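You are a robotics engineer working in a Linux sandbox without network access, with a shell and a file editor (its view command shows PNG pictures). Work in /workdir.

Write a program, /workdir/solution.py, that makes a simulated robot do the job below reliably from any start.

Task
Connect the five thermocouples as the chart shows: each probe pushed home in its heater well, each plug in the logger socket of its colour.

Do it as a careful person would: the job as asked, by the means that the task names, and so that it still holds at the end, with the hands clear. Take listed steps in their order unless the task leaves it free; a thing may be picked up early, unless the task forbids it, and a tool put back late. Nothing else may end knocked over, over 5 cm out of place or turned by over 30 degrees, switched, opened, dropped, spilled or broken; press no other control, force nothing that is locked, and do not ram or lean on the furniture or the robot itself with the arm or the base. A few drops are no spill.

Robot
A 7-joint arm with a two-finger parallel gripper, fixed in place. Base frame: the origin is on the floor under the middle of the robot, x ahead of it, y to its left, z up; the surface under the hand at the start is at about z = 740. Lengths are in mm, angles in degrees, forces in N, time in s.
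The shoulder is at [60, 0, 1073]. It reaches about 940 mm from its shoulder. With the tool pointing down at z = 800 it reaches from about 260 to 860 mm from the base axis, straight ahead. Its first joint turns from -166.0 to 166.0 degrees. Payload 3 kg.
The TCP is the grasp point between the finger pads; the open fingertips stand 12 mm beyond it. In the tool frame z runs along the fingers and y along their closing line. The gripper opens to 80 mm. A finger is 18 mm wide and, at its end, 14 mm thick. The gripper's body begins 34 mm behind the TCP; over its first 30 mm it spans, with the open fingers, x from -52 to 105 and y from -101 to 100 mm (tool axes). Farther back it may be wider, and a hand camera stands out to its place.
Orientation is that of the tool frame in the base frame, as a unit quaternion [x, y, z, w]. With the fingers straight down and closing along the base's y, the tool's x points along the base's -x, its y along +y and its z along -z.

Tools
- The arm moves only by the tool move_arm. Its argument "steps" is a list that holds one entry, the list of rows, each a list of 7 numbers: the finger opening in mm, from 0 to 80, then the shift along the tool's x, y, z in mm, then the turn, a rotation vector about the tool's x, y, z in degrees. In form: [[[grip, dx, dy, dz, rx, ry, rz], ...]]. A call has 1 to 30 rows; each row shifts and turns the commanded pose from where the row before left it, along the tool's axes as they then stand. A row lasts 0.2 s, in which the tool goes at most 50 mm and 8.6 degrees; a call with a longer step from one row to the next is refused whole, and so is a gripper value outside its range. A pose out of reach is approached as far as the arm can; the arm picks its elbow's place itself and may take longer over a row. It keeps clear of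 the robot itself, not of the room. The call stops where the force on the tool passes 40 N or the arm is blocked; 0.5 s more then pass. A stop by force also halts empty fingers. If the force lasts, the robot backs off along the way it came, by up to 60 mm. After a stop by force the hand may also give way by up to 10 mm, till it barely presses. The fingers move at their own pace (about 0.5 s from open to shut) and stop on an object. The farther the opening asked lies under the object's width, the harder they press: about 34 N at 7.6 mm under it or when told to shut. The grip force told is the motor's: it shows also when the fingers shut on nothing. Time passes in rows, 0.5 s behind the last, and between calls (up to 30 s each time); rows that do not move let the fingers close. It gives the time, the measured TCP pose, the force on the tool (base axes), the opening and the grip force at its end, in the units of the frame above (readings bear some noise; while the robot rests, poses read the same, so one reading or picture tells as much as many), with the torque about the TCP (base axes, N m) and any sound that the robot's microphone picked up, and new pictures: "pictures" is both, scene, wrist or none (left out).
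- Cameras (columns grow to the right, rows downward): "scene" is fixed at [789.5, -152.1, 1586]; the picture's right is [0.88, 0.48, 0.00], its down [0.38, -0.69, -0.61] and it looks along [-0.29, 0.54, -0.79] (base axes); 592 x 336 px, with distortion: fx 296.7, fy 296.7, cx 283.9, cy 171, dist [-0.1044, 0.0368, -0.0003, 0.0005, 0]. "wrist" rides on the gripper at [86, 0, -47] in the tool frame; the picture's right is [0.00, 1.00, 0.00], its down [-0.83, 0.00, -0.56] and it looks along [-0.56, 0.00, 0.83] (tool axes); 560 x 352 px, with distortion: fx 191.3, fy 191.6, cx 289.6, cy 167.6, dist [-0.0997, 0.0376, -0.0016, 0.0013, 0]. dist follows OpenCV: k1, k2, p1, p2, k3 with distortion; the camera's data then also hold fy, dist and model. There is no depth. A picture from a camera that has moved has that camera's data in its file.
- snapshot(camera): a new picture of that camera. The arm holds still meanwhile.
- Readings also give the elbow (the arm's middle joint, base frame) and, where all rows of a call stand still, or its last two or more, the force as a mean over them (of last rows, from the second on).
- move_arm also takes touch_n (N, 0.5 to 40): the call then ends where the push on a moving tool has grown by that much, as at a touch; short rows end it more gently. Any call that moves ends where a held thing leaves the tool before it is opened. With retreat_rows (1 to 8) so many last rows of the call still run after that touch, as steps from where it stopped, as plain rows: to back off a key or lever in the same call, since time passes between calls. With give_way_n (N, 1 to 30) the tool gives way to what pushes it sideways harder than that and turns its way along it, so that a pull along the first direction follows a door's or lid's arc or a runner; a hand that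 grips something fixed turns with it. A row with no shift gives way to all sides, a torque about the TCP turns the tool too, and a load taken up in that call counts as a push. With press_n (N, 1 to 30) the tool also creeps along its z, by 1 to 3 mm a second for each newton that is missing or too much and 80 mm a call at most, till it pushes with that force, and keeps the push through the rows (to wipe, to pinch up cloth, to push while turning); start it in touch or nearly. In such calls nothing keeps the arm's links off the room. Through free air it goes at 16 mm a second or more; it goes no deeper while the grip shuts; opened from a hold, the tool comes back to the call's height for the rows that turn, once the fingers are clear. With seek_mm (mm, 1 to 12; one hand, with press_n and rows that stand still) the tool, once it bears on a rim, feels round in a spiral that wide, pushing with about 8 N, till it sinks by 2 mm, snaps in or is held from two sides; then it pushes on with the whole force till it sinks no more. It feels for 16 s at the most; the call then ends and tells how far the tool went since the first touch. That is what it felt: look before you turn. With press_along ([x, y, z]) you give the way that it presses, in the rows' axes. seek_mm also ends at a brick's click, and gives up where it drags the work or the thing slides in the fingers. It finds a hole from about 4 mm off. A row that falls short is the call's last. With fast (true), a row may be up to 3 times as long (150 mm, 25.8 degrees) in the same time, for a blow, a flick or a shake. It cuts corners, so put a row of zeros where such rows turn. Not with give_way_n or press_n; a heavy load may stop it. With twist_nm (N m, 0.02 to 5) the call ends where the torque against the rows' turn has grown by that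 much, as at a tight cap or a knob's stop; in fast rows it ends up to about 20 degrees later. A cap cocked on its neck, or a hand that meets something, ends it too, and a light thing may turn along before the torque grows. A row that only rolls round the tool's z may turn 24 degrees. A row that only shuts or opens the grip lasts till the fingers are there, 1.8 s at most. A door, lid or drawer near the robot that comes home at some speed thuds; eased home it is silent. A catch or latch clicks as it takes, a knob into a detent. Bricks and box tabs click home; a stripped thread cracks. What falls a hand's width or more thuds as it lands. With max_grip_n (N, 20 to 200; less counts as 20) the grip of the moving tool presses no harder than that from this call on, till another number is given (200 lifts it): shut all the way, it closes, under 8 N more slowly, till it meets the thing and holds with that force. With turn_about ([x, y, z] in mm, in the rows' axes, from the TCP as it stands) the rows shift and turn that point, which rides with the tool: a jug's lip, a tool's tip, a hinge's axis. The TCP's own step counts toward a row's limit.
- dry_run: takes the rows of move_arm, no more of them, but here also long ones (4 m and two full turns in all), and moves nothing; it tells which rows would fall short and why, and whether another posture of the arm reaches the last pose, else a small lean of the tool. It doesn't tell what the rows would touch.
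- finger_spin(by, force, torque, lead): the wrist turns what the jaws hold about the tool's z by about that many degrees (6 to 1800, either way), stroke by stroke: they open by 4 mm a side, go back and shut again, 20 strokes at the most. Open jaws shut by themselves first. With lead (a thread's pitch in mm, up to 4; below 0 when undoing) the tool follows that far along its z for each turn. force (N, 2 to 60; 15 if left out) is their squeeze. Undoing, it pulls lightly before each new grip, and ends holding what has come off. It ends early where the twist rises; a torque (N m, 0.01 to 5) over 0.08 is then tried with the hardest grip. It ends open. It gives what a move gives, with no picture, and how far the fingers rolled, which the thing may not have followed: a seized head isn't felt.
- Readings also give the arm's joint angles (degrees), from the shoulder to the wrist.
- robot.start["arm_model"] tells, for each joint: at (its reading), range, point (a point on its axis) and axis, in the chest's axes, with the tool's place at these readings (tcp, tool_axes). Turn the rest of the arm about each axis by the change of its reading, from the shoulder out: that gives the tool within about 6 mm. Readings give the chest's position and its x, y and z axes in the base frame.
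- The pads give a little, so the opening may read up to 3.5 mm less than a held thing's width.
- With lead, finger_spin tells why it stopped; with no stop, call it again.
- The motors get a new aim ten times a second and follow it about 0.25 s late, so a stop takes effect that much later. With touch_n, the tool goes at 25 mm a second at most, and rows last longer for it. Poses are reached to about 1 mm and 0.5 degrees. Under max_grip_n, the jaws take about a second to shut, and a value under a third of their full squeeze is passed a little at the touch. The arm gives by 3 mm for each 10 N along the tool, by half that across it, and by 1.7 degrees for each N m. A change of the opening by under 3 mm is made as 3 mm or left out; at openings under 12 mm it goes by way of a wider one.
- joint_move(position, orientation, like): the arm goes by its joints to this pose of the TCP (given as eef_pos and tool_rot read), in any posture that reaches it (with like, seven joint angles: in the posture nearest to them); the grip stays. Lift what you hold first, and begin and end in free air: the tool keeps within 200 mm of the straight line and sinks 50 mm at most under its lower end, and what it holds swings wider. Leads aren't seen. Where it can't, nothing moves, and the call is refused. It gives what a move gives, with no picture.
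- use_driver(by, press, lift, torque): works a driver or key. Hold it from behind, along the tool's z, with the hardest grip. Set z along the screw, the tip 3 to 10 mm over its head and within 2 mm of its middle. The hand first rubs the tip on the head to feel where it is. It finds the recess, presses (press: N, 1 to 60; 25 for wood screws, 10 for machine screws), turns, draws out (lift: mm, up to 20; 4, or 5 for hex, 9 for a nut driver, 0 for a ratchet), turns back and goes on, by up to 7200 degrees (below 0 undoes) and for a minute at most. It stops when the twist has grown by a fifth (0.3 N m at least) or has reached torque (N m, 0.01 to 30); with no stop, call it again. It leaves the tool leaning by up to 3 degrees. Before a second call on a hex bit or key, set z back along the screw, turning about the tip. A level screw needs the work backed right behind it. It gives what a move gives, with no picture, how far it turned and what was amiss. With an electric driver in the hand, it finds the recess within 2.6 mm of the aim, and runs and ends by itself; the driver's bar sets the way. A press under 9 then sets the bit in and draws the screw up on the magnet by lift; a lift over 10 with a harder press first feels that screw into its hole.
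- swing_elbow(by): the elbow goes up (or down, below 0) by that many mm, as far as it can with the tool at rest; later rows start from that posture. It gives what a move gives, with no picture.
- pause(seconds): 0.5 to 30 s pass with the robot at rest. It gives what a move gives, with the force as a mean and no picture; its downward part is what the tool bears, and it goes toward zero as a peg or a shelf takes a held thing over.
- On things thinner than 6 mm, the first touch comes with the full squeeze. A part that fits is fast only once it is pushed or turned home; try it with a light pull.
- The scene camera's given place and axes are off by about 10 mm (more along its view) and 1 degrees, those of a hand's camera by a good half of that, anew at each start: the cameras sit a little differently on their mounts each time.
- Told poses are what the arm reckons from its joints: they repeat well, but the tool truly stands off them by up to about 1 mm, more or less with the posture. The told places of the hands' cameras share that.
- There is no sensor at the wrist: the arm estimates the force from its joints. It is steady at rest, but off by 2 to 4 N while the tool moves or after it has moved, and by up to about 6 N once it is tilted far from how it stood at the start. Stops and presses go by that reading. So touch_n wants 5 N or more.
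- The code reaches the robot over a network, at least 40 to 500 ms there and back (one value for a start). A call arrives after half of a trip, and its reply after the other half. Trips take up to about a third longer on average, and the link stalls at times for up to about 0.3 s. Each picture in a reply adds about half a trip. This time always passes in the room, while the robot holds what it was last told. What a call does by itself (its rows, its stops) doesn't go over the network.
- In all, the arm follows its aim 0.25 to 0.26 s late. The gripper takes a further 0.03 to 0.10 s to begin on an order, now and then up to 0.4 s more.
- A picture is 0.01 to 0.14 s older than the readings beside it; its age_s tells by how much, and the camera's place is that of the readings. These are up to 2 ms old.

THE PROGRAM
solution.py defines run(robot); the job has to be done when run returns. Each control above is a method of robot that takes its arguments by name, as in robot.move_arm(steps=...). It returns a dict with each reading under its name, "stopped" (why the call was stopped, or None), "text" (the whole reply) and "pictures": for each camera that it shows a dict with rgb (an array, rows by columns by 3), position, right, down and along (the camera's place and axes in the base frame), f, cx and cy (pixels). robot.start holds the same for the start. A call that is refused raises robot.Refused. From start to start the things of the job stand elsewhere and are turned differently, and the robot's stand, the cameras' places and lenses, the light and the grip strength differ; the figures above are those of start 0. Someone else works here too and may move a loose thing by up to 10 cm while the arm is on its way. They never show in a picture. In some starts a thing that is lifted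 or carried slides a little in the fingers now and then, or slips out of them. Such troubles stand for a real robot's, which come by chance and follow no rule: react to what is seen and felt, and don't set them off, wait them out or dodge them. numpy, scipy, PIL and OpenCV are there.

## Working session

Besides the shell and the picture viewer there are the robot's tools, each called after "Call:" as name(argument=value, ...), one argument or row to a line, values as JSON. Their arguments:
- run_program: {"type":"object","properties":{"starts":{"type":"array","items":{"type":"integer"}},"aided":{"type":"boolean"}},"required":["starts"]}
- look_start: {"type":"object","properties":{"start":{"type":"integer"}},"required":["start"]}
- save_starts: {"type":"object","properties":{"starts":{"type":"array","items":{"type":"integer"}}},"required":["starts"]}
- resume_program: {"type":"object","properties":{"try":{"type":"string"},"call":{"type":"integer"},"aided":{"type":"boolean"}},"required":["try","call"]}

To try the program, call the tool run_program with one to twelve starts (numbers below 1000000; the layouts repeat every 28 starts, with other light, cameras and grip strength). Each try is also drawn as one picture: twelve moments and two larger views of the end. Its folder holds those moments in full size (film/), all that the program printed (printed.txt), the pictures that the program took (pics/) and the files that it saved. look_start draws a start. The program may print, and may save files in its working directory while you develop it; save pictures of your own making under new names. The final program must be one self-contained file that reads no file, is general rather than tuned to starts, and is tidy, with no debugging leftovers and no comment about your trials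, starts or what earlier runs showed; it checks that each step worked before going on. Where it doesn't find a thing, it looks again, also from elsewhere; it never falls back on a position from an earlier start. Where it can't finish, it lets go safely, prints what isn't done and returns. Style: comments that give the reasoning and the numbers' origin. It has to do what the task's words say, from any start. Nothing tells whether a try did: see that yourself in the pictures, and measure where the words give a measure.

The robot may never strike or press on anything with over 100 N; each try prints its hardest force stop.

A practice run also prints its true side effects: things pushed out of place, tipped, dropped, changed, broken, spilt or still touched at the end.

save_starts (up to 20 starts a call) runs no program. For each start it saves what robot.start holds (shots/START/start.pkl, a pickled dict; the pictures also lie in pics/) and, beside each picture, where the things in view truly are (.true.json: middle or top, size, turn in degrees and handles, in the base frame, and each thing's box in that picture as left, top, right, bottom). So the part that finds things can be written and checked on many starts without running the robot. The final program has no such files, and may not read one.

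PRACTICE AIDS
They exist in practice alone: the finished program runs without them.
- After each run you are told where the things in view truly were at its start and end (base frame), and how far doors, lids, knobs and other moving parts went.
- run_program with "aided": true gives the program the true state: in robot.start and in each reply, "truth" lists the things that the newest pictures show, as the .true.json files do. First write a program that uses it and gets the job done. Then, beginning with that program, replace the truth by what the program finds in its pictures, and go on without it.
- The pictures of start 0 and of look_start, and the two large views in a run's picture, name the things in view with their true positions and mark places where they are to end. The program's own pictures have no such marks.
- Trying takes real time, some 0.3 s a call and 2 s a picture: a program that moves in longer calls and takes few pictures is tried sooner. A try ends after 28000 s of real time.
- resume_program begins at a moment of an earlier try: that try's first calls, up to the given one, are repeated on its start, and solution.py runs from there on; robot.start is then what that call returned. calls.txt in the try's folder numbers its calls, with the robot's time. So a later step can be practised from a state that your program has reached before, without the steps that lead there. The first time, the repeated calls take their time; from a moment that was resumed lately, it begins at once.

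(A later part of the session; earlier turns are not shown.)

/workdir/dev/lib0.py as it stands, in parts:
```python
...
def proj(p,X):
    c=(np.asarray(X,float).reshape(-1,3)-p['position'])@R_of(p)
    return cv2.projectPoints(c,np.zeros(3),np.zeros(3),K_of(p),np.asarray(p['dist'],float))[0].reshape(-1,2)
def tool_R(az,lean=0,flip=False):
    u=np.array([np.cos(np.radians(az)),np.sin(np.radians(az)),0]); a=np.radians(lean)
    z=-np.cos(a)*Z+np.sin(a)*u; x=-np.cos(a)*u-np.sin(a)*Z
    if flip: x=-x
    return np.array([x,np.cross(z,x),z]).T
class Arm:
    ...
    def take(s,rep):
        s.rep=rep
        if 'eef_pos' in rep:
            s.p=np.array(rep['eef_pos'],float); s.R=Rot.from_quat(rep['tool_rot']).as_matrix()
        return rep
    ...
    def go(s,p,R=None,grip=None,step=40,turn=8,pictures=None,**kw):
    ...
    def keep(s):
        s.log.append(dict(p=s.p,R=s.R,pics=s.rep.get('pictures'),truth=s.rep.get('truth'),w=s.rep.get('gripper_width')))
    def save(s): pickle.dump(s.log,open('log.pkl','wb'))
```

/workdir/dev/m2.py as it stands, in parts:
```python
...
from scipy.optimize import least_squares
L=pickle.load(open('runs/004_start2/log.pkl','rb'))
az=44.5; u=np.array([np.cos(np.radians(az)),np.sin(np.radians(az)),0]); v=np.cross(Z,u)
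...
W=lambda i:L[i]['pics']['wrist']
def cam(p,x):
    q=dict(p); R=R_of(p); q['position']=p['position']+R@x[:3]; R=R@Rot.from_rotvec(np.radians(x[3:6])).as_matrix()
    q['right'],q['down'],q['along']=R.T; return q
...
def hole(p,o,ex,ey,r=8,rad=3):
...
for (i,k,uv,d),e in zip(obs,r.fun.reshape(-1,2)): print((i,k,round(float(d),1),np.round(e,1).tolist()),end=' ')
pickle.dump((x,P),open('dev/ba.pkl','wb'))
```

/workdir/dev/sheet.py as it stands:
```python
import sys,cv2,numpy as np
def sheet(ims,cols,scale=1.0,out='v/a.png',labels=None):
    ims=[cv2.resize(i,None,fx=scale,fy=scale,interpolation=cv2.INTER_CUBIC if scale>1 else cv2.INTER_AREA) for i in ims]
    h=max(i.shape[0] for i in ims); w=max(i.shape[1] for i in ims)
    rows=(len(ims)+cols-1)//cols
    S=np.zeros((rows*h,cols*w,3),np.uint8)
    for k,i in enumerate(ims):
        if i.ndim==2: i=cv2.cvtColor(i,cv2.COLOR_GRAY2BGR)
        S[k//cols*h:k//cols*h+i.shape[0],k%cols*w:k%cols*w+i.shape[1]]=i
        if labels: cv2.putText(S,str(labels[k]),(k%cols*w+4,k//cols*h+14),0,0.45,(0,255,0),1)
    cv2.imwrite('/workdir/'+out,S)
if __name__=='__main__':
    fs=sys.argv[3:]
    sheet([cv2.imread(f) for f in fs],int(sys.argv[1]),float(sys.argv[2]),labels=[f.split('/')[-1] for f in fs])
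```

Call:
run_program(
  starts=[2],
  aided=true,
)

```text
start 2: the program ran to its end; ended at 116 s after 63 calls; force stops 0; side effects: none; picture: runs/005_start2/film.png
truly, at the start (base frame, mm): yellow thermocouple lead middle [776.0, 121.0, 742.0]; thermocouple plug middle [821.0, 250.0, 746.0], turned -29.0 degrees; thermocouple probe middle [862.0, 233.0, 747.0], turned -29.0 degrees; black thermocouple lead middle [350.0, 470.0, 742.0]; thermocouple plug middle [462.0, 549.0, 746.0], turned -46.0 degrees; thermocouple probe middle [434.0, 584.0, 747.0], turned -46.0 degrees; blue thermocouple lead middle [139.0, 640.0, 742.0]; thermocouple plug middle [271.0, 675.0, 746.0], turned -66.0 degrees; thermocouple probe middle [258.0, 717.0, 747.0], turned -66.0 degrees; purple thermocouple lead middle [681.0, 254.0, 742.0]; thermocouple plug middle [782.0, 345.0, 746.0], turned -57.0 degrees; thermocouple probe middle [810.0, 311.0, 747.0], turned -57.0 degrees; orange thermocouple lead middle [286.0, 629.0, 742.0]; thermocouple plug middle [420.0, 649.0, 746.0], turned -75.0 degrees; thermocouple probe middle [414.0, 693.0, 747.0], turned -75.0 degrees
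truly, at the end (base frame, mm): yellow thermocouple lead middle [776.0, 121.0, 742.0]; thermocouple plug middle [821.0, 250.0, 746.0], turned -29.0 degrees; thermocouple probe middle [862.0, 233.0, 747.0], turned -29.0 degrees; black thermocouple lead middle [350.0, 470.0, 742.0]; thermocouple probe middle [434.0, 584.0, 747.0], turned -46.0 degrees; blue thermocouple lead middle [139.0, 640.0, 742.0]; thermocouple plug middle [271.0, 675.0, 746.0], turned -66.0 degrees; thermocouple probe middle [258.0, 717.0, 747.0], turned -66.0 degrees; purple thermocouple lead middle [681.0, 254.0, 742.0]; thermocouple plug middle [782.0, 345.0, 746.0], turned -57.0 degrees; thermocouple probe middle [810.0, 311.0, 747.0], turned -57.0 degrees; orange thermocouple lead middle [286.0, 629.0, 742.0]; thermocouple plug middle [420.0, 649.0, 746.0], turned -75.0 degrees; thermocouple probe middle [414.0, 693.0, 747.0], turned -75.0 degrees
reaches the last pose from here)', 'truth': [{'name': 'yellow thermocouple lead', 'centre': [776.0, 121.0, 742.0], 'corners': [[842.0, 196.0, 747.0], [809.0, 226.0, 746.0], [722.0, 51.0, 742.0], [749.0, 36.0, 742.0]], 'top_z': 747.0}, {'name': 'thermocouple plug', 'centre': [821.0, 250.0, 746.0], 'size': [25.0, 13.0, 57.0], 'yaw': -29.0, 'tilt': 90, 'foot_top_z': [740.0, 753.0]}, {'name': 'thermocouple probe', 'centre': [862.0, 233.0, 747.0], 'size': [14.0, 14.0, 89.0], 'yaw': -29.0, 'tilt': 90, 'foot_top_z': [740.0, 754.0]}, {'name': 'black thermocouple lead', 'centre': [350.0, 470.0, 742.0], 'corners': [[443.0, 530.0, 746.0], [404.0, 554.0, 747.0], [274.0, 421.0, 742.0], [298.0, 397.0, 742.0]], 'top_z': 747.0}, {'name': 'thermocouple plug', 'centre': [462.0, 549.0, 746.0], 'size': [25.0, 13.0, 57.0], 'yaw': -46.0, 'tilt': 90, 'foot_top_z': [740.0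, 753.0]}, {'name': 'thermocouple probe', 'centre': [434.0, 584.0, 747.0], 'size': [14.0, 14.0, 89.0], 'yaw': -46.0, 'tilt': 90, 'foot_top_z': [740.0, 754.0]}, {'name': 'blue thermocouple lead', 'centre': [139.0, 640.0, 742.0], 'corners': [[219.0, 700.0, 747.0], [53.0, 621.0, 742.0], [66.0, 593.0, 742.0], [247.0, 664.0, 746.0]], 'top_z': 747.0}, {'name': 'thermocouple plug', 'centre': [271.0, 675.0, 746.0], 'size': [25.0, 13.0, 57.0], 'yaw': -66.0, 'tilt': 90, 'foot_top_z': [740.0, 753.0]}, {'name': 'thermocouple probe', 'centre': [258.0, 717.0, 747.0], 'size': [14.0, 14.0, 89.0], 'yaw': -66.0, 'tilt': 90, 'foot_top_z': [740.0, 754.0]}, {'name': 'purple thermocouple lead', 'centre': [681.0, 254.0, 742.0], 'corners': [[760.0, 331.0, 746.0], [600.0, 218.0, 742.0], [617.0, 192.0, 742.0], [774.0, 288.0, 747.0]], 'top_z': 747.0}, {'name': 'thermocouple plug', 'centre': [782.0, 345.0, 746.0], 'size': [25.0, 13.0, 57.0], 'yaw': -57.0, 'tilt': 90, 'foot_top_z': [740.0, 753.0]}, {'name': 'thermocouple probe', 'centre': [810.0, 311.0, 747.0], 'size': [14.0, 14.0, 89.0], 'yaw': -57.0, 'tilt': 90, 'foot_top_z': [740.0, 754.0]}, {'name': 'orange thermocouple lead', 'centre': [286.0, 629.0, 742.0], 'corners': [[372.0, 682.0, 747.0], [201.0, 618.0, 742.0], [210.0, 585.0, 742.0], [394.0, 643.0, 746.0]], 'top_z': 747.0}, {'name': 'thermocouple plug', 'centre': [420.0, 649.0, 746.0], 'size': [25.0, 13.0, 57.0], 'yaw': -75.0, 'tilt': 90, 'foot_top_z': [740.0, 753.0]}, {'name': 'thermocouple probe', 'centre': [414.0, 693.0, 747.0], 'size': [14.0, 14.0, 89.0], 'yaw': -75.0, 'tilt': 90, 'foot_top_z': [740.0, 754.0]}], 'pictures': {}}
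```

```bash
cd /workdir; head -3 runs/005_start2/printed.txt | cut -c1-200; sed -n 4,16p runs/005_start2/printed.txt | cut -c1-130; grep -B1 -A1 ' touch [0-9]' runs/005_start2/printed.txt | grep -v '^--' | cut -c1-330 | awk 'NR<4 || / touch [0-9]/'; tail -1 runs/005_start2/printed.txt | cut -c1-600;  python3 dev/sheet.py 3 0.9 $(ls runs/005_start2/pics/*wrist.png | awk 'NR%2==1 && NR>1')
```

```text
go [503.  334.9 993. ] err [ 0.5 -0.3  0. ] 0.26 F [1.1, -1.8, -2.5] w 80.1 0.1 q [25.6, 6.4, 11.6, 122.8, -1.6, 50.7, -7.2] t 2.6 real 1.4 None
   cam [ 442.4  273.6 1040. ]
   snap [503.4 334.6 993. ] [ 442.4  273.6 1040. ]
taken dict_keys(['stopped', 'text', 'taken', 'truth', 'pictures'])
go [503.  334.9 863. ] err [ 0.2 -1.1  0.5] 0.34 F [0.1, -0.3, -1.5] w 80.1 0.0 q [26.4, 20.0, 10.3, 126.1, -6.2, 34.5, -4.0] t 6.
   cam [442.3 273.1 911.4]
   snap [503.  333.7 863.3] [442.1 273.  911.2]
go [534.6 317.5 863. ] err [-1.   1.6  0.1] 0.18 F [2.6, -0.4, -2.3] w 80.1 0.1 q [17.6, 22.6, 16.2, 122.9, -10.8, 35.6, -43.9] t 
   cam [525.8 233.8 910.6]
   snap [533.7 319.  863.1] [525.8 233.7 910.6]
go [485.3 366.4 863. ] err [-0.2 -0.5 -0.6] 0.26 F [1.4, -1.2, -2.0] w 80.1 0.0 q [35.9, 20.6, 4.7, 125.1, -2.9, 34.3, 37.6] t 15.
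   cam [399.4 358.4 909.7]
   snap [485.2 365.8 862.5] [399.3 358.2 910.1]
go [504.3 336.2 843.7] err [-0.4  0.6  0.5] 0.09 F [-1.1, -1.0, -1.0] w 80.1 0.1 q [22.5, 22.6, 10.4, 139.6, -17.5, -6.4, 3.7] t 1
   cam [434.7 267.4 851.1]
   snap [504.2 336.8 844.2] [434.7 267.8 851.1]
go [484.7 316.4 745. ] err [0.2 0.2 7.2] 0.29 F [1.0, -0.7, -2.0] w 20.3 0.0 q [30.9, 32.6, 4.8, 128.4, -7.8, 19.5, -3.1] t 56.2 real 2.5 stopped in row 26: the force on the tool changed by as much as was asked; the commanded pose now lies on the row's line, as far along as the tool got
0 0 touch 12.200000000000045
clock: 56.2
20 0 touch 14.399999999999977
30 0 touch 15.0
40 0 touch 39.5
0 -90 touch 55.0
-35 -90 touch 15.5
-45 -90 touch 50.5
-55 -90 touch 17.100000000000023
{'stopped': None, 'text': 'would fall short: row 1, 2, 3 (row 1: the arm is stretched; short by 77.0 mm and 0.0 degrees; no clear posture reaches the last pose from here)', 'would fall short': 'row 1, 2, 3 (row 1: the arm is stretched; short by 77.0 mm and 0.0 degrees; no clear posture reaches the last pose from here)', 'truth': [{'name': 'yellow thermocouple lead', 'centre': [776.0, 121.0, 742.0], 'corners': [[842.0, 196.0, 747.0], [809.0, 226.0, 746.0], [722.0, 51.0, 742.0], [749.0, 36.0, 742.0]], 'top_z': 747.0}, {'name': 'thermocouple plug', 'centre': [821.0, 250.0, 746.0], 'size': [25.0, 
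```

View /workdir/v/a.png

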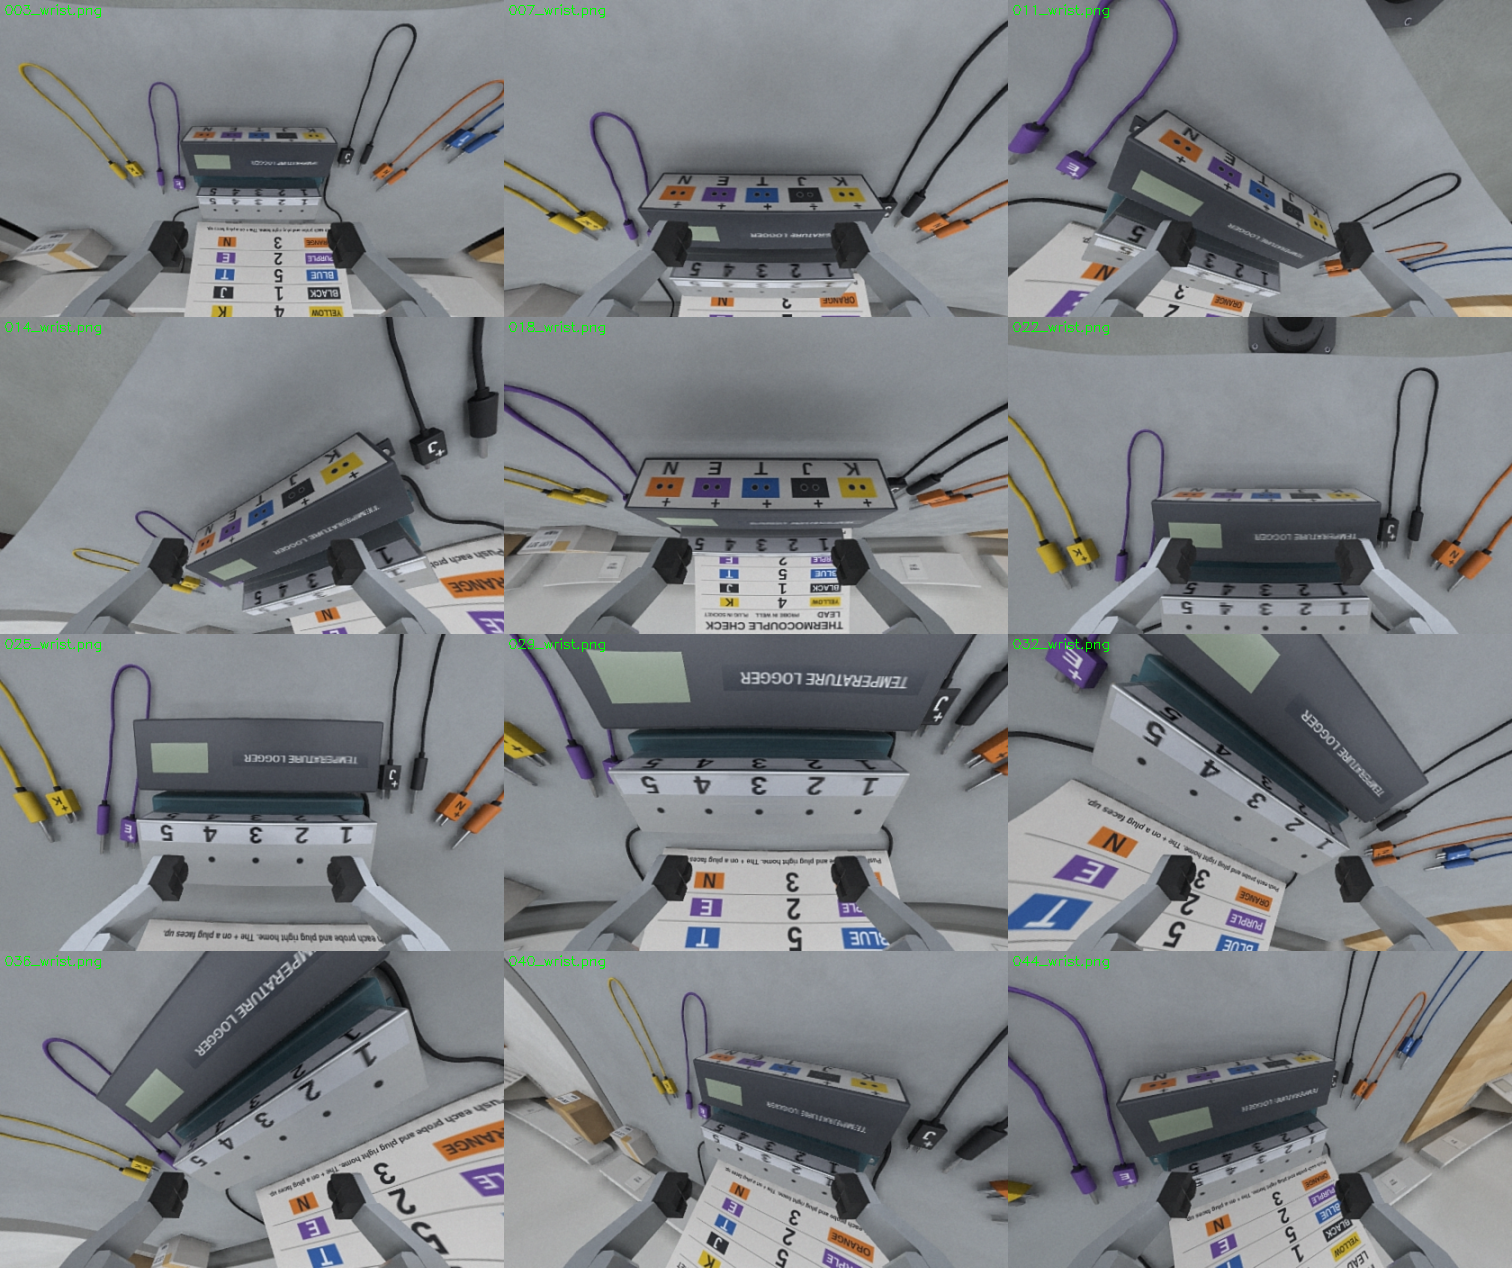

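```bash
cd /workdir; grep -B2 ' touch [0-9]' runs/005_start2/printed.txt | grep -v '^--' | cut -c1-170 | tail -15; cat > dev/m3.py <<'EOF'
import sys; sys.path.insert(0,'dev')
from lib0 import *
from sheet import sheet
from scipy.optimize import least_squares
src=open('dev/m2.py').read()
exec(src[src.index('def cam('):src.index('P=[]')])
L=pickle.load(open('runs/005_start2/log.pkl','rb'))[1::2]
az=45.3; u=np.array([np.cos(np.radians(az)),np.sin(np.radians(az)),0]); v=np.cross(Z,u)
c=np.array([541.0,373.3,740.])
W=lambda i:L[i]['pics']['wrist']
x,P=pickle.load(open('dev/ba.pkl','rb'))
def hidden(p,X):
    a=proj(p,X)[0]; return a[1]>340 or (a[1]>235 and 70<abs(a[0]-288)<135)
for it in range(4):
    obs=[]
    for k,X in enumerate(P):
        for i in ([0,1,2,3,4,10,11] if k<8 else [0,6,7,8,9,10,11]):
            if hidden(cam(W(i),x),X): continue
            h=hole(cam(W(i),x),X,v,Z if k<8 else u,8 if k<8 else 14)
            if h: obs.append((i,k,h[0],h[1]))
    def res(y):
        Q=y[6:].reshape(-1,3); C={i:cam(W(i),y[:6]) for i in range(12)}
        return np.r_[np.concatenate([proj(C[i],Q[k])[0]-uv for i,k,uv,_ in obs]),y[:3]/50,y[3:6]/5]
    r=least_squares(res,np.r_[x,P.ravel()],loss='soft_l1',f_scale=0.5); x=r.x[:6]; P=r.x[6:].reshape(-1,3)
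    print(len(obs),np.round(x,2),np.sqrt(np.mean(r.fun**2)))
print(np.round((P-c)@np.array([-v,u,Z]).T,2))
E=r.fun.reshape(-1,2)[:len(obs)]; I=np.array([o[0] for o in obs])
for i in set(I): print(i,(I==i).sum(),E[I==i].mean(0).round(2),E[I==i].std(0).round(2))
pickle.dump((x,P),open('dev/ba2.pkl','wb'))
EOF
python3 dev/m3.py
```

```text
go [484.7 316.4 800. ] err [ 0.1 -0.3 -0.4] 3.88 F [-0.5, -0.7, -3.5] w 20.3 0.1 q [17.3, 33.6, 16.8, 145.3, -1.3, -32.5, -15.7] t 75.2 real 0.5 None
go [484.7 316.4 745. ] err [ 5.   2.2 34.5] 4.38 F [-0.4, -1.3, -1.1] w 20.3 0.1 q [13.2, 38.4, 21.1, 142.6, 2.0, -33.1, -21.3] t 81.5 real 2.7 None
40 0 touch 39.5
go [424.6 312.6 840. ] err [ 0.2 -0.3  0. ] 0.31 F [-2.3, 0.8, -3.1] w 20.3 0.1 q [98.6, 25.0, -53.6, 138.8, 39.7, 32.3, 57.0] t 85.6 real 1.3 None
go [424.6 312.6 745. ] err [-0.2 -0.4 50. ] 0.12 F [0.5, -1.5, -3.4] w 20.3 0.0 q [90.7, 30.9, -43.8, 136.7, 48.3, 28.6, 51.4] t 91.3 real 2.1 stopped in row 25: the forc
0 -90 touch 55.0
go [424.6 312.6 800. ] err [0.6 0.6 0.7] 0.38 F [-0.6, 0.5, -1.1] w 20.3 0.0 q [64.7, 29.1, -32.8, 129.4, 64.5, 57.4, 26.6] t 94.1 real 0.8 None
go [424.6 312.6 745. ] err [-0.1  0.8 10.5] 0.29 F [-1.0, -0.1, -0.1] w 20.3 0.1 q [62.7, 36.3, -30.1, 126.5, 69.6, 57.2, 22.3] t 99.9 real 2.3 stopped in row 25: the for
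-35 -90 touch 15.5
go [424.6 312.6 800. ] err [ 0.6 -0.5  0.5] 0.46 F [-0.8, 0.1, -3.5] w 20.3 0.1 q [57.8, 32.0, -30.4, 126.1, 66.7, 68.2, 22.5] t 102.4 real 0.5 None
go [424.6 312.6 745. ] err [ 0.7 -0.7 45.5] 0.4 F [-0.8, 0.6, -0.5] w 20.3 0.0 q [57.2, 33.4, -29.6, 125.6, 67.6, 67.9, 21.7] t 104.5 real 0.9 stopped in row 7: the force
-45 -90 touch 50.5
go [424.6 312.6 800. ] err [ 0.3 -0.2  0.9] 0.25 F [0.0, -1.1, -3.4] w 20.3 0.1 q [51.6, 35.3, -27.8, 122.7, 68.4, 77.8, 20.1] t 106.6 real 0.7 None
go [424.6 312.6 745. ] err [-0.1  0.7 12.1] 0.22 F [-0.1, 0.2, -1.7] w 20.3 0.2 q [49.5, 41.6, -24.9, 119.9, 71.1, 76.5, 16.8] t 112.0 real 2.3 stopped in row 23: the for
-55 -90 touch 17.100000000000023
77 [ 1.18 -4.77  4.53  0.17  0.21 -0.28] 0.14968728246504223
76 [ 1.15 -4.73  4.54  0.17  0.22 -0.27] 0.14594530642959333
76 [ 1.14 -4.73  4.54  0.17  0.22 -0.27] 0.14600612808039162
76 [ 1.14 -4.73  4.54  0.17  0.22 -0.27] 0.1460037743632561
[[-9.8250e+01  9.2000e-01  3.6060e+01]
 [-8.7110e+01  8.4000e-01  3.6060e+01]
 [-4.2900e+00  4.1000e-01  3.6190e+01]
 [ 6.8400e+00  3.1000e-01  3.6170e+01]
 [ 4.2700e+01  2.0000e-01  3.6150e+01]
 [ 5.3680e+01  1.0000e-01  3.6260e+01]
 [ 8.9390e+01  3.0000e-02  3.6310e+01]
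 [ 1.0045e+02  2.0000e-02  3.6260e+01]
 [-8.2100e+01  1.3631e+02  8.8430e+01]
 [-4.0030e+01  1.3634e+02  8.8400e+01]
 [ 1.9600e+00  1.3600e+02  8.8490e+01]
 [ 4.3830e+01  1.3563e+02  8.8780e+01]
 [ 8.5340e+01  1.3500e+02  8.9220e+01]]
0 9 [0.03 0.04] [0.09 0.08]
1 8 [ 0.03 -0.  ] [0.1  0.04]
2 8 [-0.01  0.07] [0.08 0.02]
3 8 [-0.02 -0.2 ] [0.04 0.05]
4 8 [-0.17  0.09] [0.07 0.06]
6 3 [ 0.02 -0.39] [0.01 0.04]
7 5 [ 0.18 -0.17] [0.04 0.06]
8 5 [-0.12  0.06] [0.09 0.05]
9 5 [0.09 0.15] [0.09 0.05]
10 7 [ 0.11 -0.16] [0.07 0.14]
11 10 [-0.04  0.22] [0.09 0.11]
```

```bash
cd /workdir; cat > dev/m4.py <<'EOF'
import sys; sys.path.insert(0,'dev')
from lib0 import *
from sheet import sheet
src=open('dev/m2.py').read()
exec(src[src.index('def cam('):src.index('P=[]')])
x,P=pickle.load(open('dev/ba2.pkl','rb'))
L=pickle.load(open('runs/004_start2/log.pkl','rb')); M=pickle.load(open('runs/005_start2/log.pkl','rb'))[1::2]
def rect(p,o,ex,ey,xr,yr,s,g=10):
    X,Y=np.meshgrid(np.arange(*xr,1/s),np.arange(*yr,1/s))
    P=o+X.reshape(-1,1)*ex+Y.reshape(-1,1)*ey
    uv=proj(p,P).reshape(*X.shape,2).astype(np.float32)
    im=cv2.remap(p['rgb'][...,::-1].copy(),uv[...,0],uv[...,1],cv2.INTER_CUBIC)
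    for x in range(xr[0],xr[1],g):
        cv2.putText(im,str(x),(int((x-xr[0])*s),10),0,0.35,(0,0,255))
        for y in range(yr[0],yr[1],g):
            cv2.circle(im,(int((x-xr[0])*s),int((y-yr[0])*s)),1,(0,255,0))
            cv2.putText(im,str(y),(0,int((y-yr[0])*s)),0,0.35,(0,0,255))
    return im
def d(a): return np.array([np.cos(np.radians(a)),np.sin(np.radians(a)),0])
W=lambda i:cam(L[i]['pics']['wrist'],x); V=lambda i:cam(M[i]['pics']['wrist'],x)
c=(P[2]+P[3])/2; c[2]=740; u=d(45.05); v=d(135.05)
sheet([rect(W(9),np.array([810,311,747.]),d(33),d(-57),(-50,50),(-20,20),8),rect(W(3),np.array([434,584,747.]),d(44),d(-46),(-50,50),(-20,20),8),
rect(W(9),np.array([782,345,746.5]),d(33),d(-57),(-50,50),(-20,20),8),rect(W(9),np.array([782,345,753.]),d(33),d(-57),(-50,50),(-20,20),8),
rect(V(4),c,-v,-Z,(-140,140),(-80,20),2.8,20),rect(V(6),c+58*Z,-v,-u,(-140,140),(-100,20),2.8,20),
rect(V(6),c+88*Z,-v,-u,(-140,140),(-200,-80),2.8,20),rect(W(8),c+40*Z,-v,-u,(-40,240),(-200,-80),2.8,20)],2)
print(c)
EOF
python3 dev/m4.py
```

```text
[542.15675431 372.65918956 740.        ]
```

View /workdir/v/a.png

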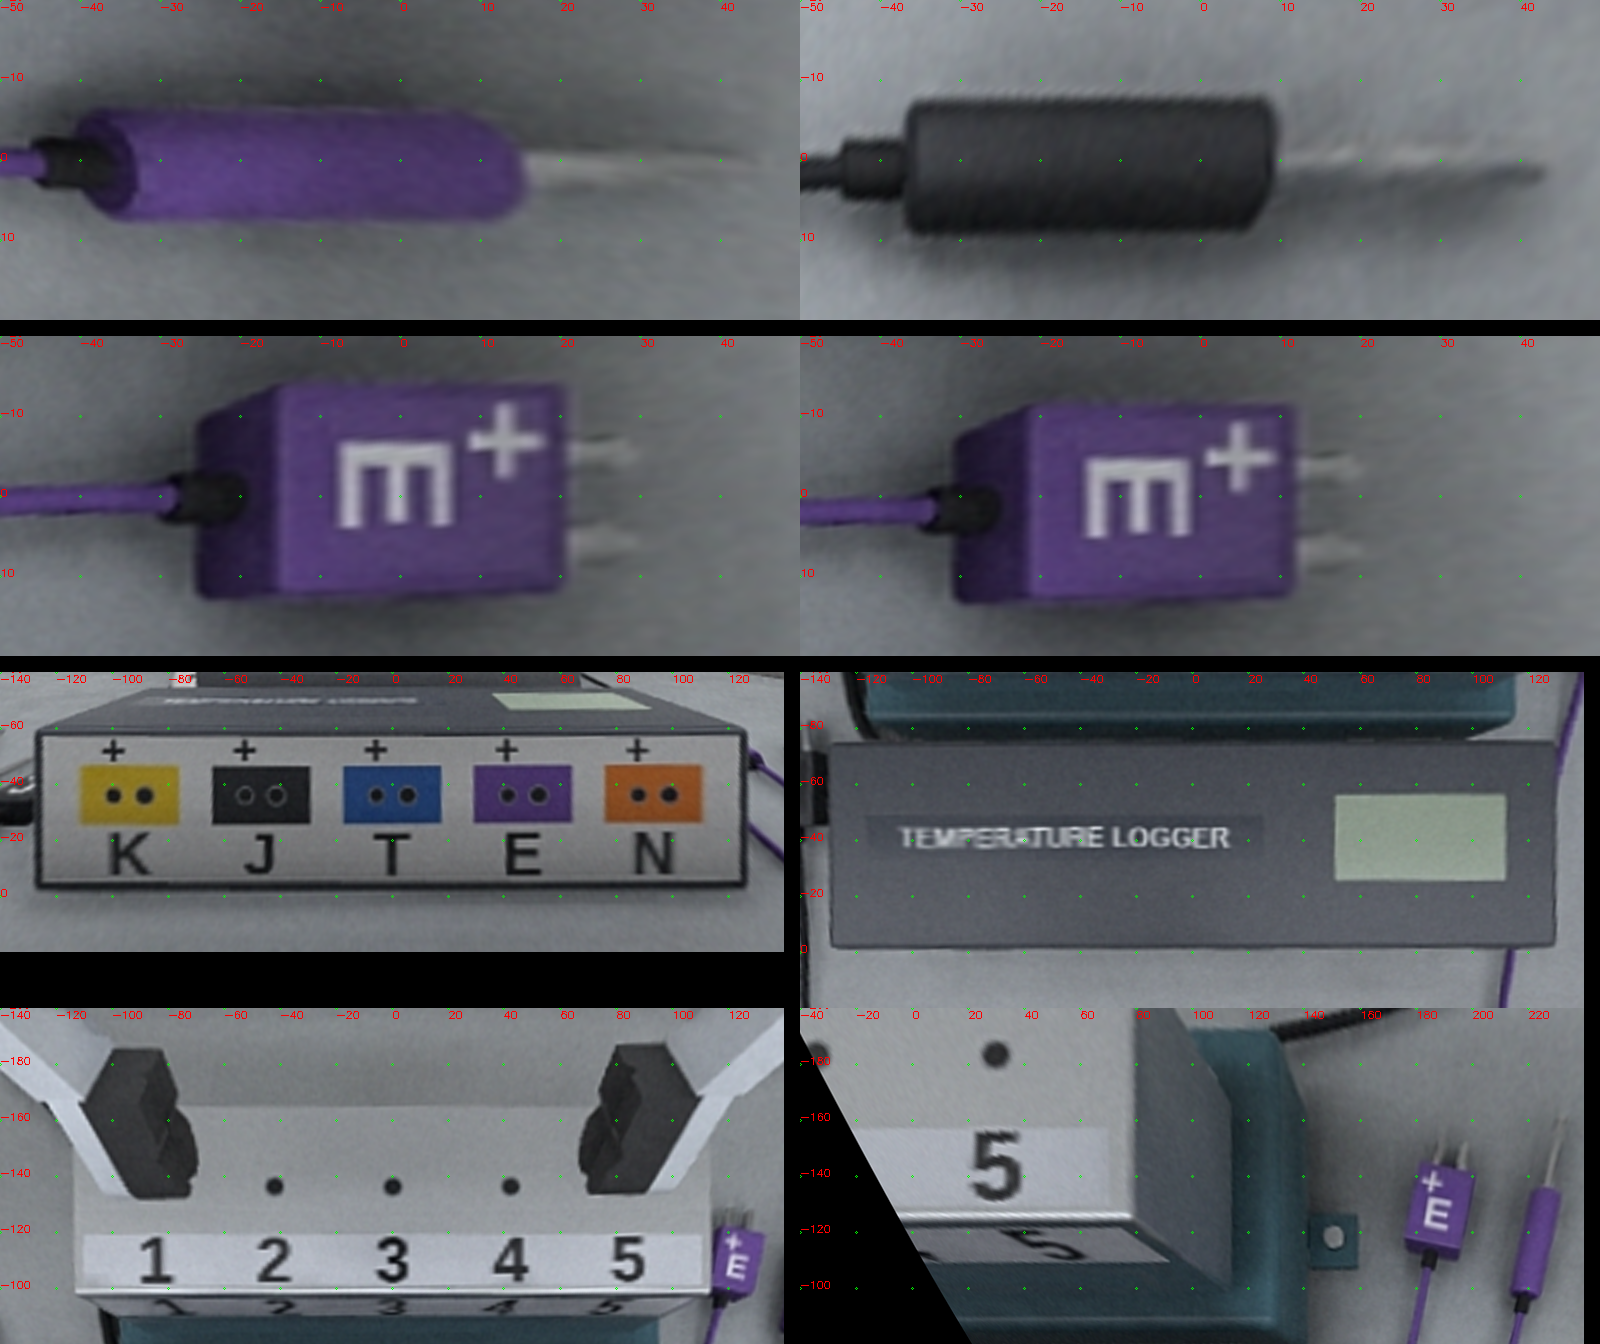

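```bash
cd /workdir; cat >> dev/lib0.py <<'EOF'
def dirv(a): return np.array([np.cos(np.radians(a)),np.sin(np.radians(a)),0])
def short(rep): return ' | '.join(l for l in rep['text'].split('\n') if not l.startswith(('chest','elbow','joint','tool_rot')))
def still(A,n,grip=None,**kw):
    if grip is not None: A.grip=grip
    A.take(A.r.move_arm(steps=[[[A.grip,0,0,0,0,0,0]]*n],**kw)); print('still',short(A.rep))
    if kw.get('pictures'): A.keep()
    return A.rep
EOF
cat > dev/e3.py <<'EOF'
az=45.05; u=dirv(az); v=np.cross(Z,u); c=np.array([542.15,372.66,740.])
def at(a,b,h): return c+a*u+b*v+h*Z
def probe(A,ctr,d,well,a=48):
    e=dirv(d); g=np.array([*ctr,747.])-14*e   # handle middle
    R=tool_R(d,a,True); tcp=g+8.8*Z-3*e
    A.go(tcp+150*Z,tool_R(d+90),grip=34)
    A.go(tcp+150*Z,tool_R(d+179))
    A.go(tcp+60*Z,R,pictures='both')
    A.go(tcp+10*Z,R,step=15)
    A.go(tcp,R,step=3,touch_n=10)
    still(A,3,grip=0,pictures='both')
    tip=A.R.T@(g+58.5*e-A.p); tip[1]=0; ax=A.R.T@e; print('tip',tip,ax)
    A.go(tcp+100*Z,R,step=20,pictures='both')
    w=at(136,(3-well)*42,88.3)
    A.go(at(0,(3-well)*42+np.sign((g-c)@v)*60,190),tool_R(d+179),step=20,pictures='both')
    A.go(A.p,tool_R(az+90),step=20)
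    A.go(at(40,(3-well)*42,190),tool_R(az),step=20,pictures='both')
    Ri=tool_R(az,90-np.degrees(np.arctan2(ax[2],ax[0])))
    A.go(w+30*Z-Ri@tip,Ri,step=20)
    A.go(w+5*Z-Ri@tip,Ri,step=6)
    A.go(w+5*Z-Ri@tip,Ri,step=6,pictures='both')
    A.go(w-28*Z-Ri@tip,Ri,step=2,touch_n=8,pictures='both'); print('tip at',A.p+A.R@tip-w)
    if A.rep['stopped'] and (A.p+A.R@tip-w)[2]>-5:
        still(A,5,press_n=10,seek_mm=5,press_along=list(map(float,A.R.T@-Z)),pictures='both'); print('tip at',A.p+A.R@tip-w)
    for f in (10,20,28):
        still(A,8,press_n=f,press_along=list(map(float,A.R.T@-Z)),pictures='wrist'); print('tip at',A.p+A.R@tip-w)
    A.go(A.p+4*Z)
    still(A,3,grip=24,pictures='both')
    A.go(A.p-50*A.R[:,2],step=10,pictures='both')
    A.go(at(0,0,220),tool_R(az),pictures='both')
def run(robot):
    A=Arm(robot)
    A.go(at(-50,0,250),tool_R(az))
    probe(A,(434,584),44,1)
    A.save()
EOF
cat dev/lib0.py dev/e3.py > solution.py
```

```text
(no output)
```

Call:
run_program(
  starts=[2],
  aided=true,
)

```text
start 2: the program ran to its end; ended at 51 s after 22 calls; force stops 1, the hardest at 40 N; side effects: none; picture: runs/006_start2/film.png
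truly, at the start (base frame, mm): yellow thermocouple lead middle [776.0, 121.0, 742.0]; thermocouple plug middle [821.0, 250.0, 746.0], turned -29.0 degrees; thermocouple probe middle [862.0, 233.0, 747.0], turned -29.0 degrees; black thermocouple lead middle [350.0, 470.0, 742.0]; thermocouple plug middle [462.0, 549.0, 746.0], turned -46.0 degrees; thermocouple probe middle [434.0, 584.0, 747.0], turned -46.0 degrees; blue thermocouple lead middle [139.0, 640.0, 742.0]; thermocouple plug middle [271.0, 675.0, 746.0], turned -66.0 degrees; thermocouple probe middle [258.0, 717.0, 747.0], turned -66.0 degrees; purple thermocouple lead middle [681.0, 254.0, 742.0]; thermocouple plug middle [782.0, 345.0, 746.0], turned -57.0 degrees; thermocouple probe middle [810.0, 311.0, 747.0], turned -57.0 degrees; orange thermocouple lead middle [286.0, 629.0, 742.0]; thermocouple plug middle [420.0, 649.0, 746.0], turned -75.0 degrees; thermocouple probe middle [414.0, 693.0, 747.0], turned -75.0 degrees
truly, at the end (base frame, mm): yellow thermocouple lead middle [776.0, 121.0, 742.0]; thermocouple plug middle [821.0, 250.0, 746.0], turned -29.0 degrees; thermocouple probe middle [862.0, 233.0, 747.0], turned -29.0 degrees; black thermocouple lead middle [350.0, 470.0, 742.0]; thermocouple plug middle [462.0, 549.0, 746.0], turned -46.0 degrees; thermocouple probe middle [434.0, 584.0, 747.0], turned -46.0 degrees; blue thermocouple lead middle [139.0, 640.0, 742.0]; thermocouple plug middle [271.0, 675.0, 746.0], turned -66.0 degrees; thermocouple probe middle [258.0, 717.0, 747.0], turned -66.0 degrees; purple thermocouple lead middle [681.0, 254.0, 742.0]; thermocouple plug middle [782.0, 345.0, 746.0], turned -57.0 degrees; thermocouple probe middle [810.0, 311.0,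 747.0], turned -57.0 degrees; orange thermocouple lead middle [286.0, 629.0, 742.0]; thermocouple plug middle [420.0, 649.0, 746.0], turned -75.0 degrees; thermocouple probe middle [414.0, 693.0, 747.0], turned -75.0 degrees; wiring chart middle [810.0, 681.0, 873.0], turned -46.0 degrees
158.2] t 19.5 real 2.2 None
go [440.2 475.2 930.4] err [ 0.1 -0.3 -0.4] 0.23 F [1.1, 0.5, -2.9] w 0.0 22.4 q [27.6, 21.9, 25.1, 113.4, -12.4, 47.3, -75.3] t 22.9 real 1.7 None
go [511.  460.3 930. ] err [0.  0.7 0.5] 0.18 F [0.0, -0.2, -4.9] w 0.0 22.9 q [36.8, 25.9, 9.7, 104.5, -5.5, 50.2, 4.0] t 26.0 real 2.3 None
go [553.5 502.9 919.4] err [-0.2 -0.6 -0.6] 0.31 F [0.8, -2.4, -2.7] w 0.0 23.1 q [47.3, 31.0, -4.3, 118.0, -13.5, -11.3, 13.6] t 28.4 real 1.2 None
go [553.5 502.9 894.4] err [ 0.1  0.5 -0.1] 0.31 F [1.3, -0.4, -1.1] w 0.0 22.6 q [48.3, 34.4, -5.3, 116.9, -12.9, -13.6, 13.6] t 30.1 real 0.9 None
go [553.5 502.9 894.4] err [-0.2  0.1 -0. ] 0.47 F [-0.8, -2.9, -1.9] w 0.0 23.3 q [48.7, 34.5, -5.8, 117.3, -12.6, -14.8, 13.6] t 31.0 real 1.1 None
go [553.5 502.9 861.4] err [ 0.3 -0.3  0.3] 0.42 F [0.2, 0.5, -3.1] w 0.0 23.0 q [49.4, 38.9, -6.5, 115.8, -11.5, -17.4, 13.6] t 35.4 real 2.9 None
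tip at [  0.46406364  -0.18009346 -27.60102431]
still clock: 37.9 | eef_pos: [553.6, 502.2, 843.1] | wrist_force: [-1.1, -6.4, 10.4] | mean force: [-0.54, -4.38, 5.51] | wrist_torque: [0.06, 0.22, -0.04] | gripper_width: 0.0 | grasp_force: 22.7 | stops so far: 1, the hardest at 40 N
tip at [  0.24916275  -0.89596587 -46.33818225]
still clock: 40.4 | eef_pos: [553.5, 502.1, 843.1] | wrist_force: [-3.0, -9.1, 20.6] | mean force: [-2.64, -8.59, 18.99] | wrist_torque: [0.04, 0.25, -0.04] | gripper_width: 0.0 | grasp_force: 23.0 | stops so far: 1, the hardest at 40 N
tip at [  0.27631126  -0.64400132 -46.13897947]
still clock: 42.9 | eef_pos: [553.5, 502.1, 843.0] | wrist_force: [-4.1, -10.4, 26.6] | mean force: [-4.25, -10.66, 27.0] | wrist_torque: [0.0, 0.25, -0.04] | gripper_width: 0.0 | grasp_force: 22.5 | stops so far: 1, the hardest at 40 N
tip at [  0.46277742  -0.41489041 -46.06388596]
go [553.5 502.1 847. ] err [-0.5 -0.3 -3.8] 0.19 F [-2.8, -9.8, 20.5] w 0.0 23.5 q [50.1, 41.7, -7.1, 114.9, -10.4, -19.2, 13.2] t 44.0 real 0.8 None
still clock: 46.3 | eef_pos: [552.5, 501.3, 843.2] | wrist_force: [1.3, -0.8, -2.2] | mean force: [1.15, -1.22, -1.22] | wrist_torque: [0.17, 0.09, -0.14] | gripper_width: 23.9 | grasp_force: 0.1 | stops so far: 1, the hardest at 40 N
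go [528.5 477.4 880. ] err [  1.1   2.2 -11.6] 0.68 F [1.7, -0.9, -2.9] w 23.9 0.1 q [51.5, 34.5, -8.2, 123.3, -10.0, -19.9, 12.6] t 48.5 real 1.8 None
go [542.2 372.7 960. ] err [-1.4 -0.2  0.1] 0.62 F [-0.5, 1.3, -3.8] w 23.9 0.0 q [21.6, 17.8, 17.1, 113.0, -6.5, 49.6, -3.2] t 50.7 real 1.6 None
```

```bash
cd /workdir; head -11 runs/006_start2/printed.txt | cut -c1-260; python3 dev/sheet.py 3 0.9 $(ls runs/006_start2/pics/*.png | sed -n '3,8p')
```

```text
go [506.8 337.3 990. ] err [-0.   0.4  0.7] 0.27 F [1.5, -1.9, -3.3] w 80.1 0.1 q [25.6, 7.5, 11.7, 121.7, -2.0, 51.1, -6.6] t 1.9 real 1.0 None
go [421.8 572.2 905.8] err [ 0.3 -0.3  0.3] 0.28 F [0.9, 0.5, -2.1] w 34.3 0.0 q [35.5, 35.8, 25.9, 96.3, -19.1, 52.3, -64.9] t 5.0 real 1.5 None
go [421.8 572.2 905.8] err [ 0.6 -0.5  0.1] 0.13 F [-0.1, -0.2, -2.6] w 34.3 0.1 q [23.1, 41.1, 41.6, 95.5, -31.7, 55.7, -147.2] t 8.2 real 2.0 None
go [421.8 572.2 815.8] err [0.2 0.6 0.4] 0.41 F [1.1, -2.1, -2.5] w 34.3 0.2 q [45.3, 40.0, 10.9, 104.4, -136.4, 17.1, -40.8] t 10.5 real 1.9 None
go [421.8 572.2 765.8] err [ 0.4 -0.1 17.2] 0.4 F [-0.4, -4.8, -3.2] w 34.3 0.0 q [45.0, 44.2, 11.5, 102.6, -138.6, 19.3, -39.5] t 12.3 real 1.0 stopped in row 4: the force on the tool passed its limit at 40 N (the readings are from after the stop); the comman
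go [421.8 572.2 755.8] err [-0.1  0.3 26.9] 0.32 F [0.5, -3.7, -3.0] w 34.3 0.2 q [45.0, 44.3, 11.6, 102.6, -138.7, 19.2, -39.5] t 13.5 real 0.7 stopped in row 2: the force on the tool changed by as much as was asked; the commanded pose now lies on the row's l
still clock: 15.0 | eef_pos: [421.9, 572.6, 782.8] | wrist_force: [0.4, -3.9, -3.2] | mean force: [0.57, -3.84, -3.21] | wrist_torque: [0.34, -0.15, -0.03] | gripper_width: 0.0 | grasp_force: 22.8 | stops so far: 1, the hardest at 40 N
tip [14.58495454  0.         69.31806672] [ 0.67223529 -0.00247831  0.74033342]
go [421.8 572.2 855.8] err [ 0.  -1.3 -0.6] 0.31 F [-0.6, -2.3, -3.0] w 0.0 22.5 q [45.9, 34.9, 9.5, 106.6, -131.0, 14.3, -45.4] t 16.8 real 1.6 None
go [440.2 474.4 930. ] err [-0.   0.8  0.4] 0.27 F [2.1, 0.7, -3.0] w 0.0 23.0 q [15.0, 25.0, 38.7, 113.1, -20.7, 48.6, -158.2] t 19.5 real 2.2 None
go [440.2 475.2 930.4] err [ 0.1 -0.3 -0.4] 0.23 F [1.1, 0.5, -2.9] w 0.0 22.4 q [27.6, 21.9, 25.1, 113.4, -12.4, 47.3, -75.3] t 22.9 real 1.7 None
```

View /workdir/v/a.png

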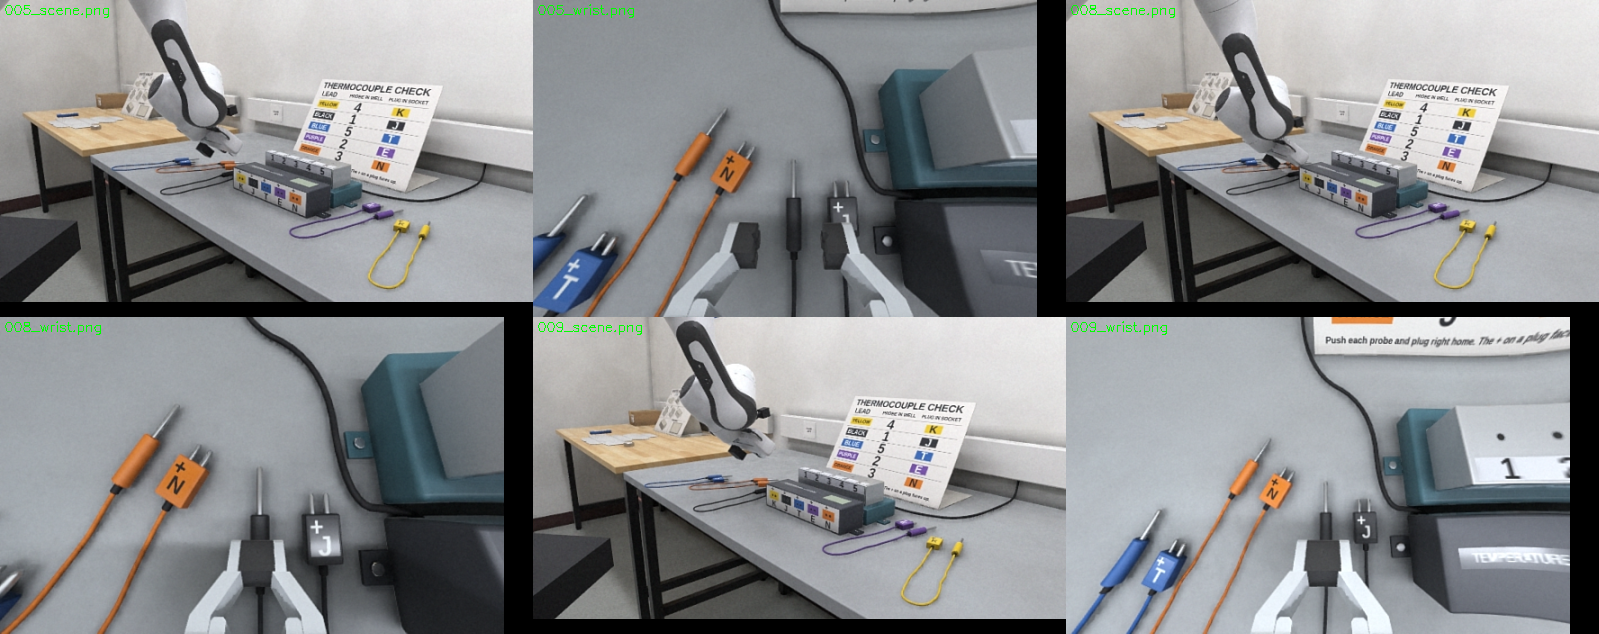

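```bash
cd /workdir; sed -i 's/probe(A,(434,584),44,1)/probe(A,(414,693),15,3)/' dev/e3.py; cat dev/lib0.py dev/e3.py > solution.py
```

```text
(no output)
```

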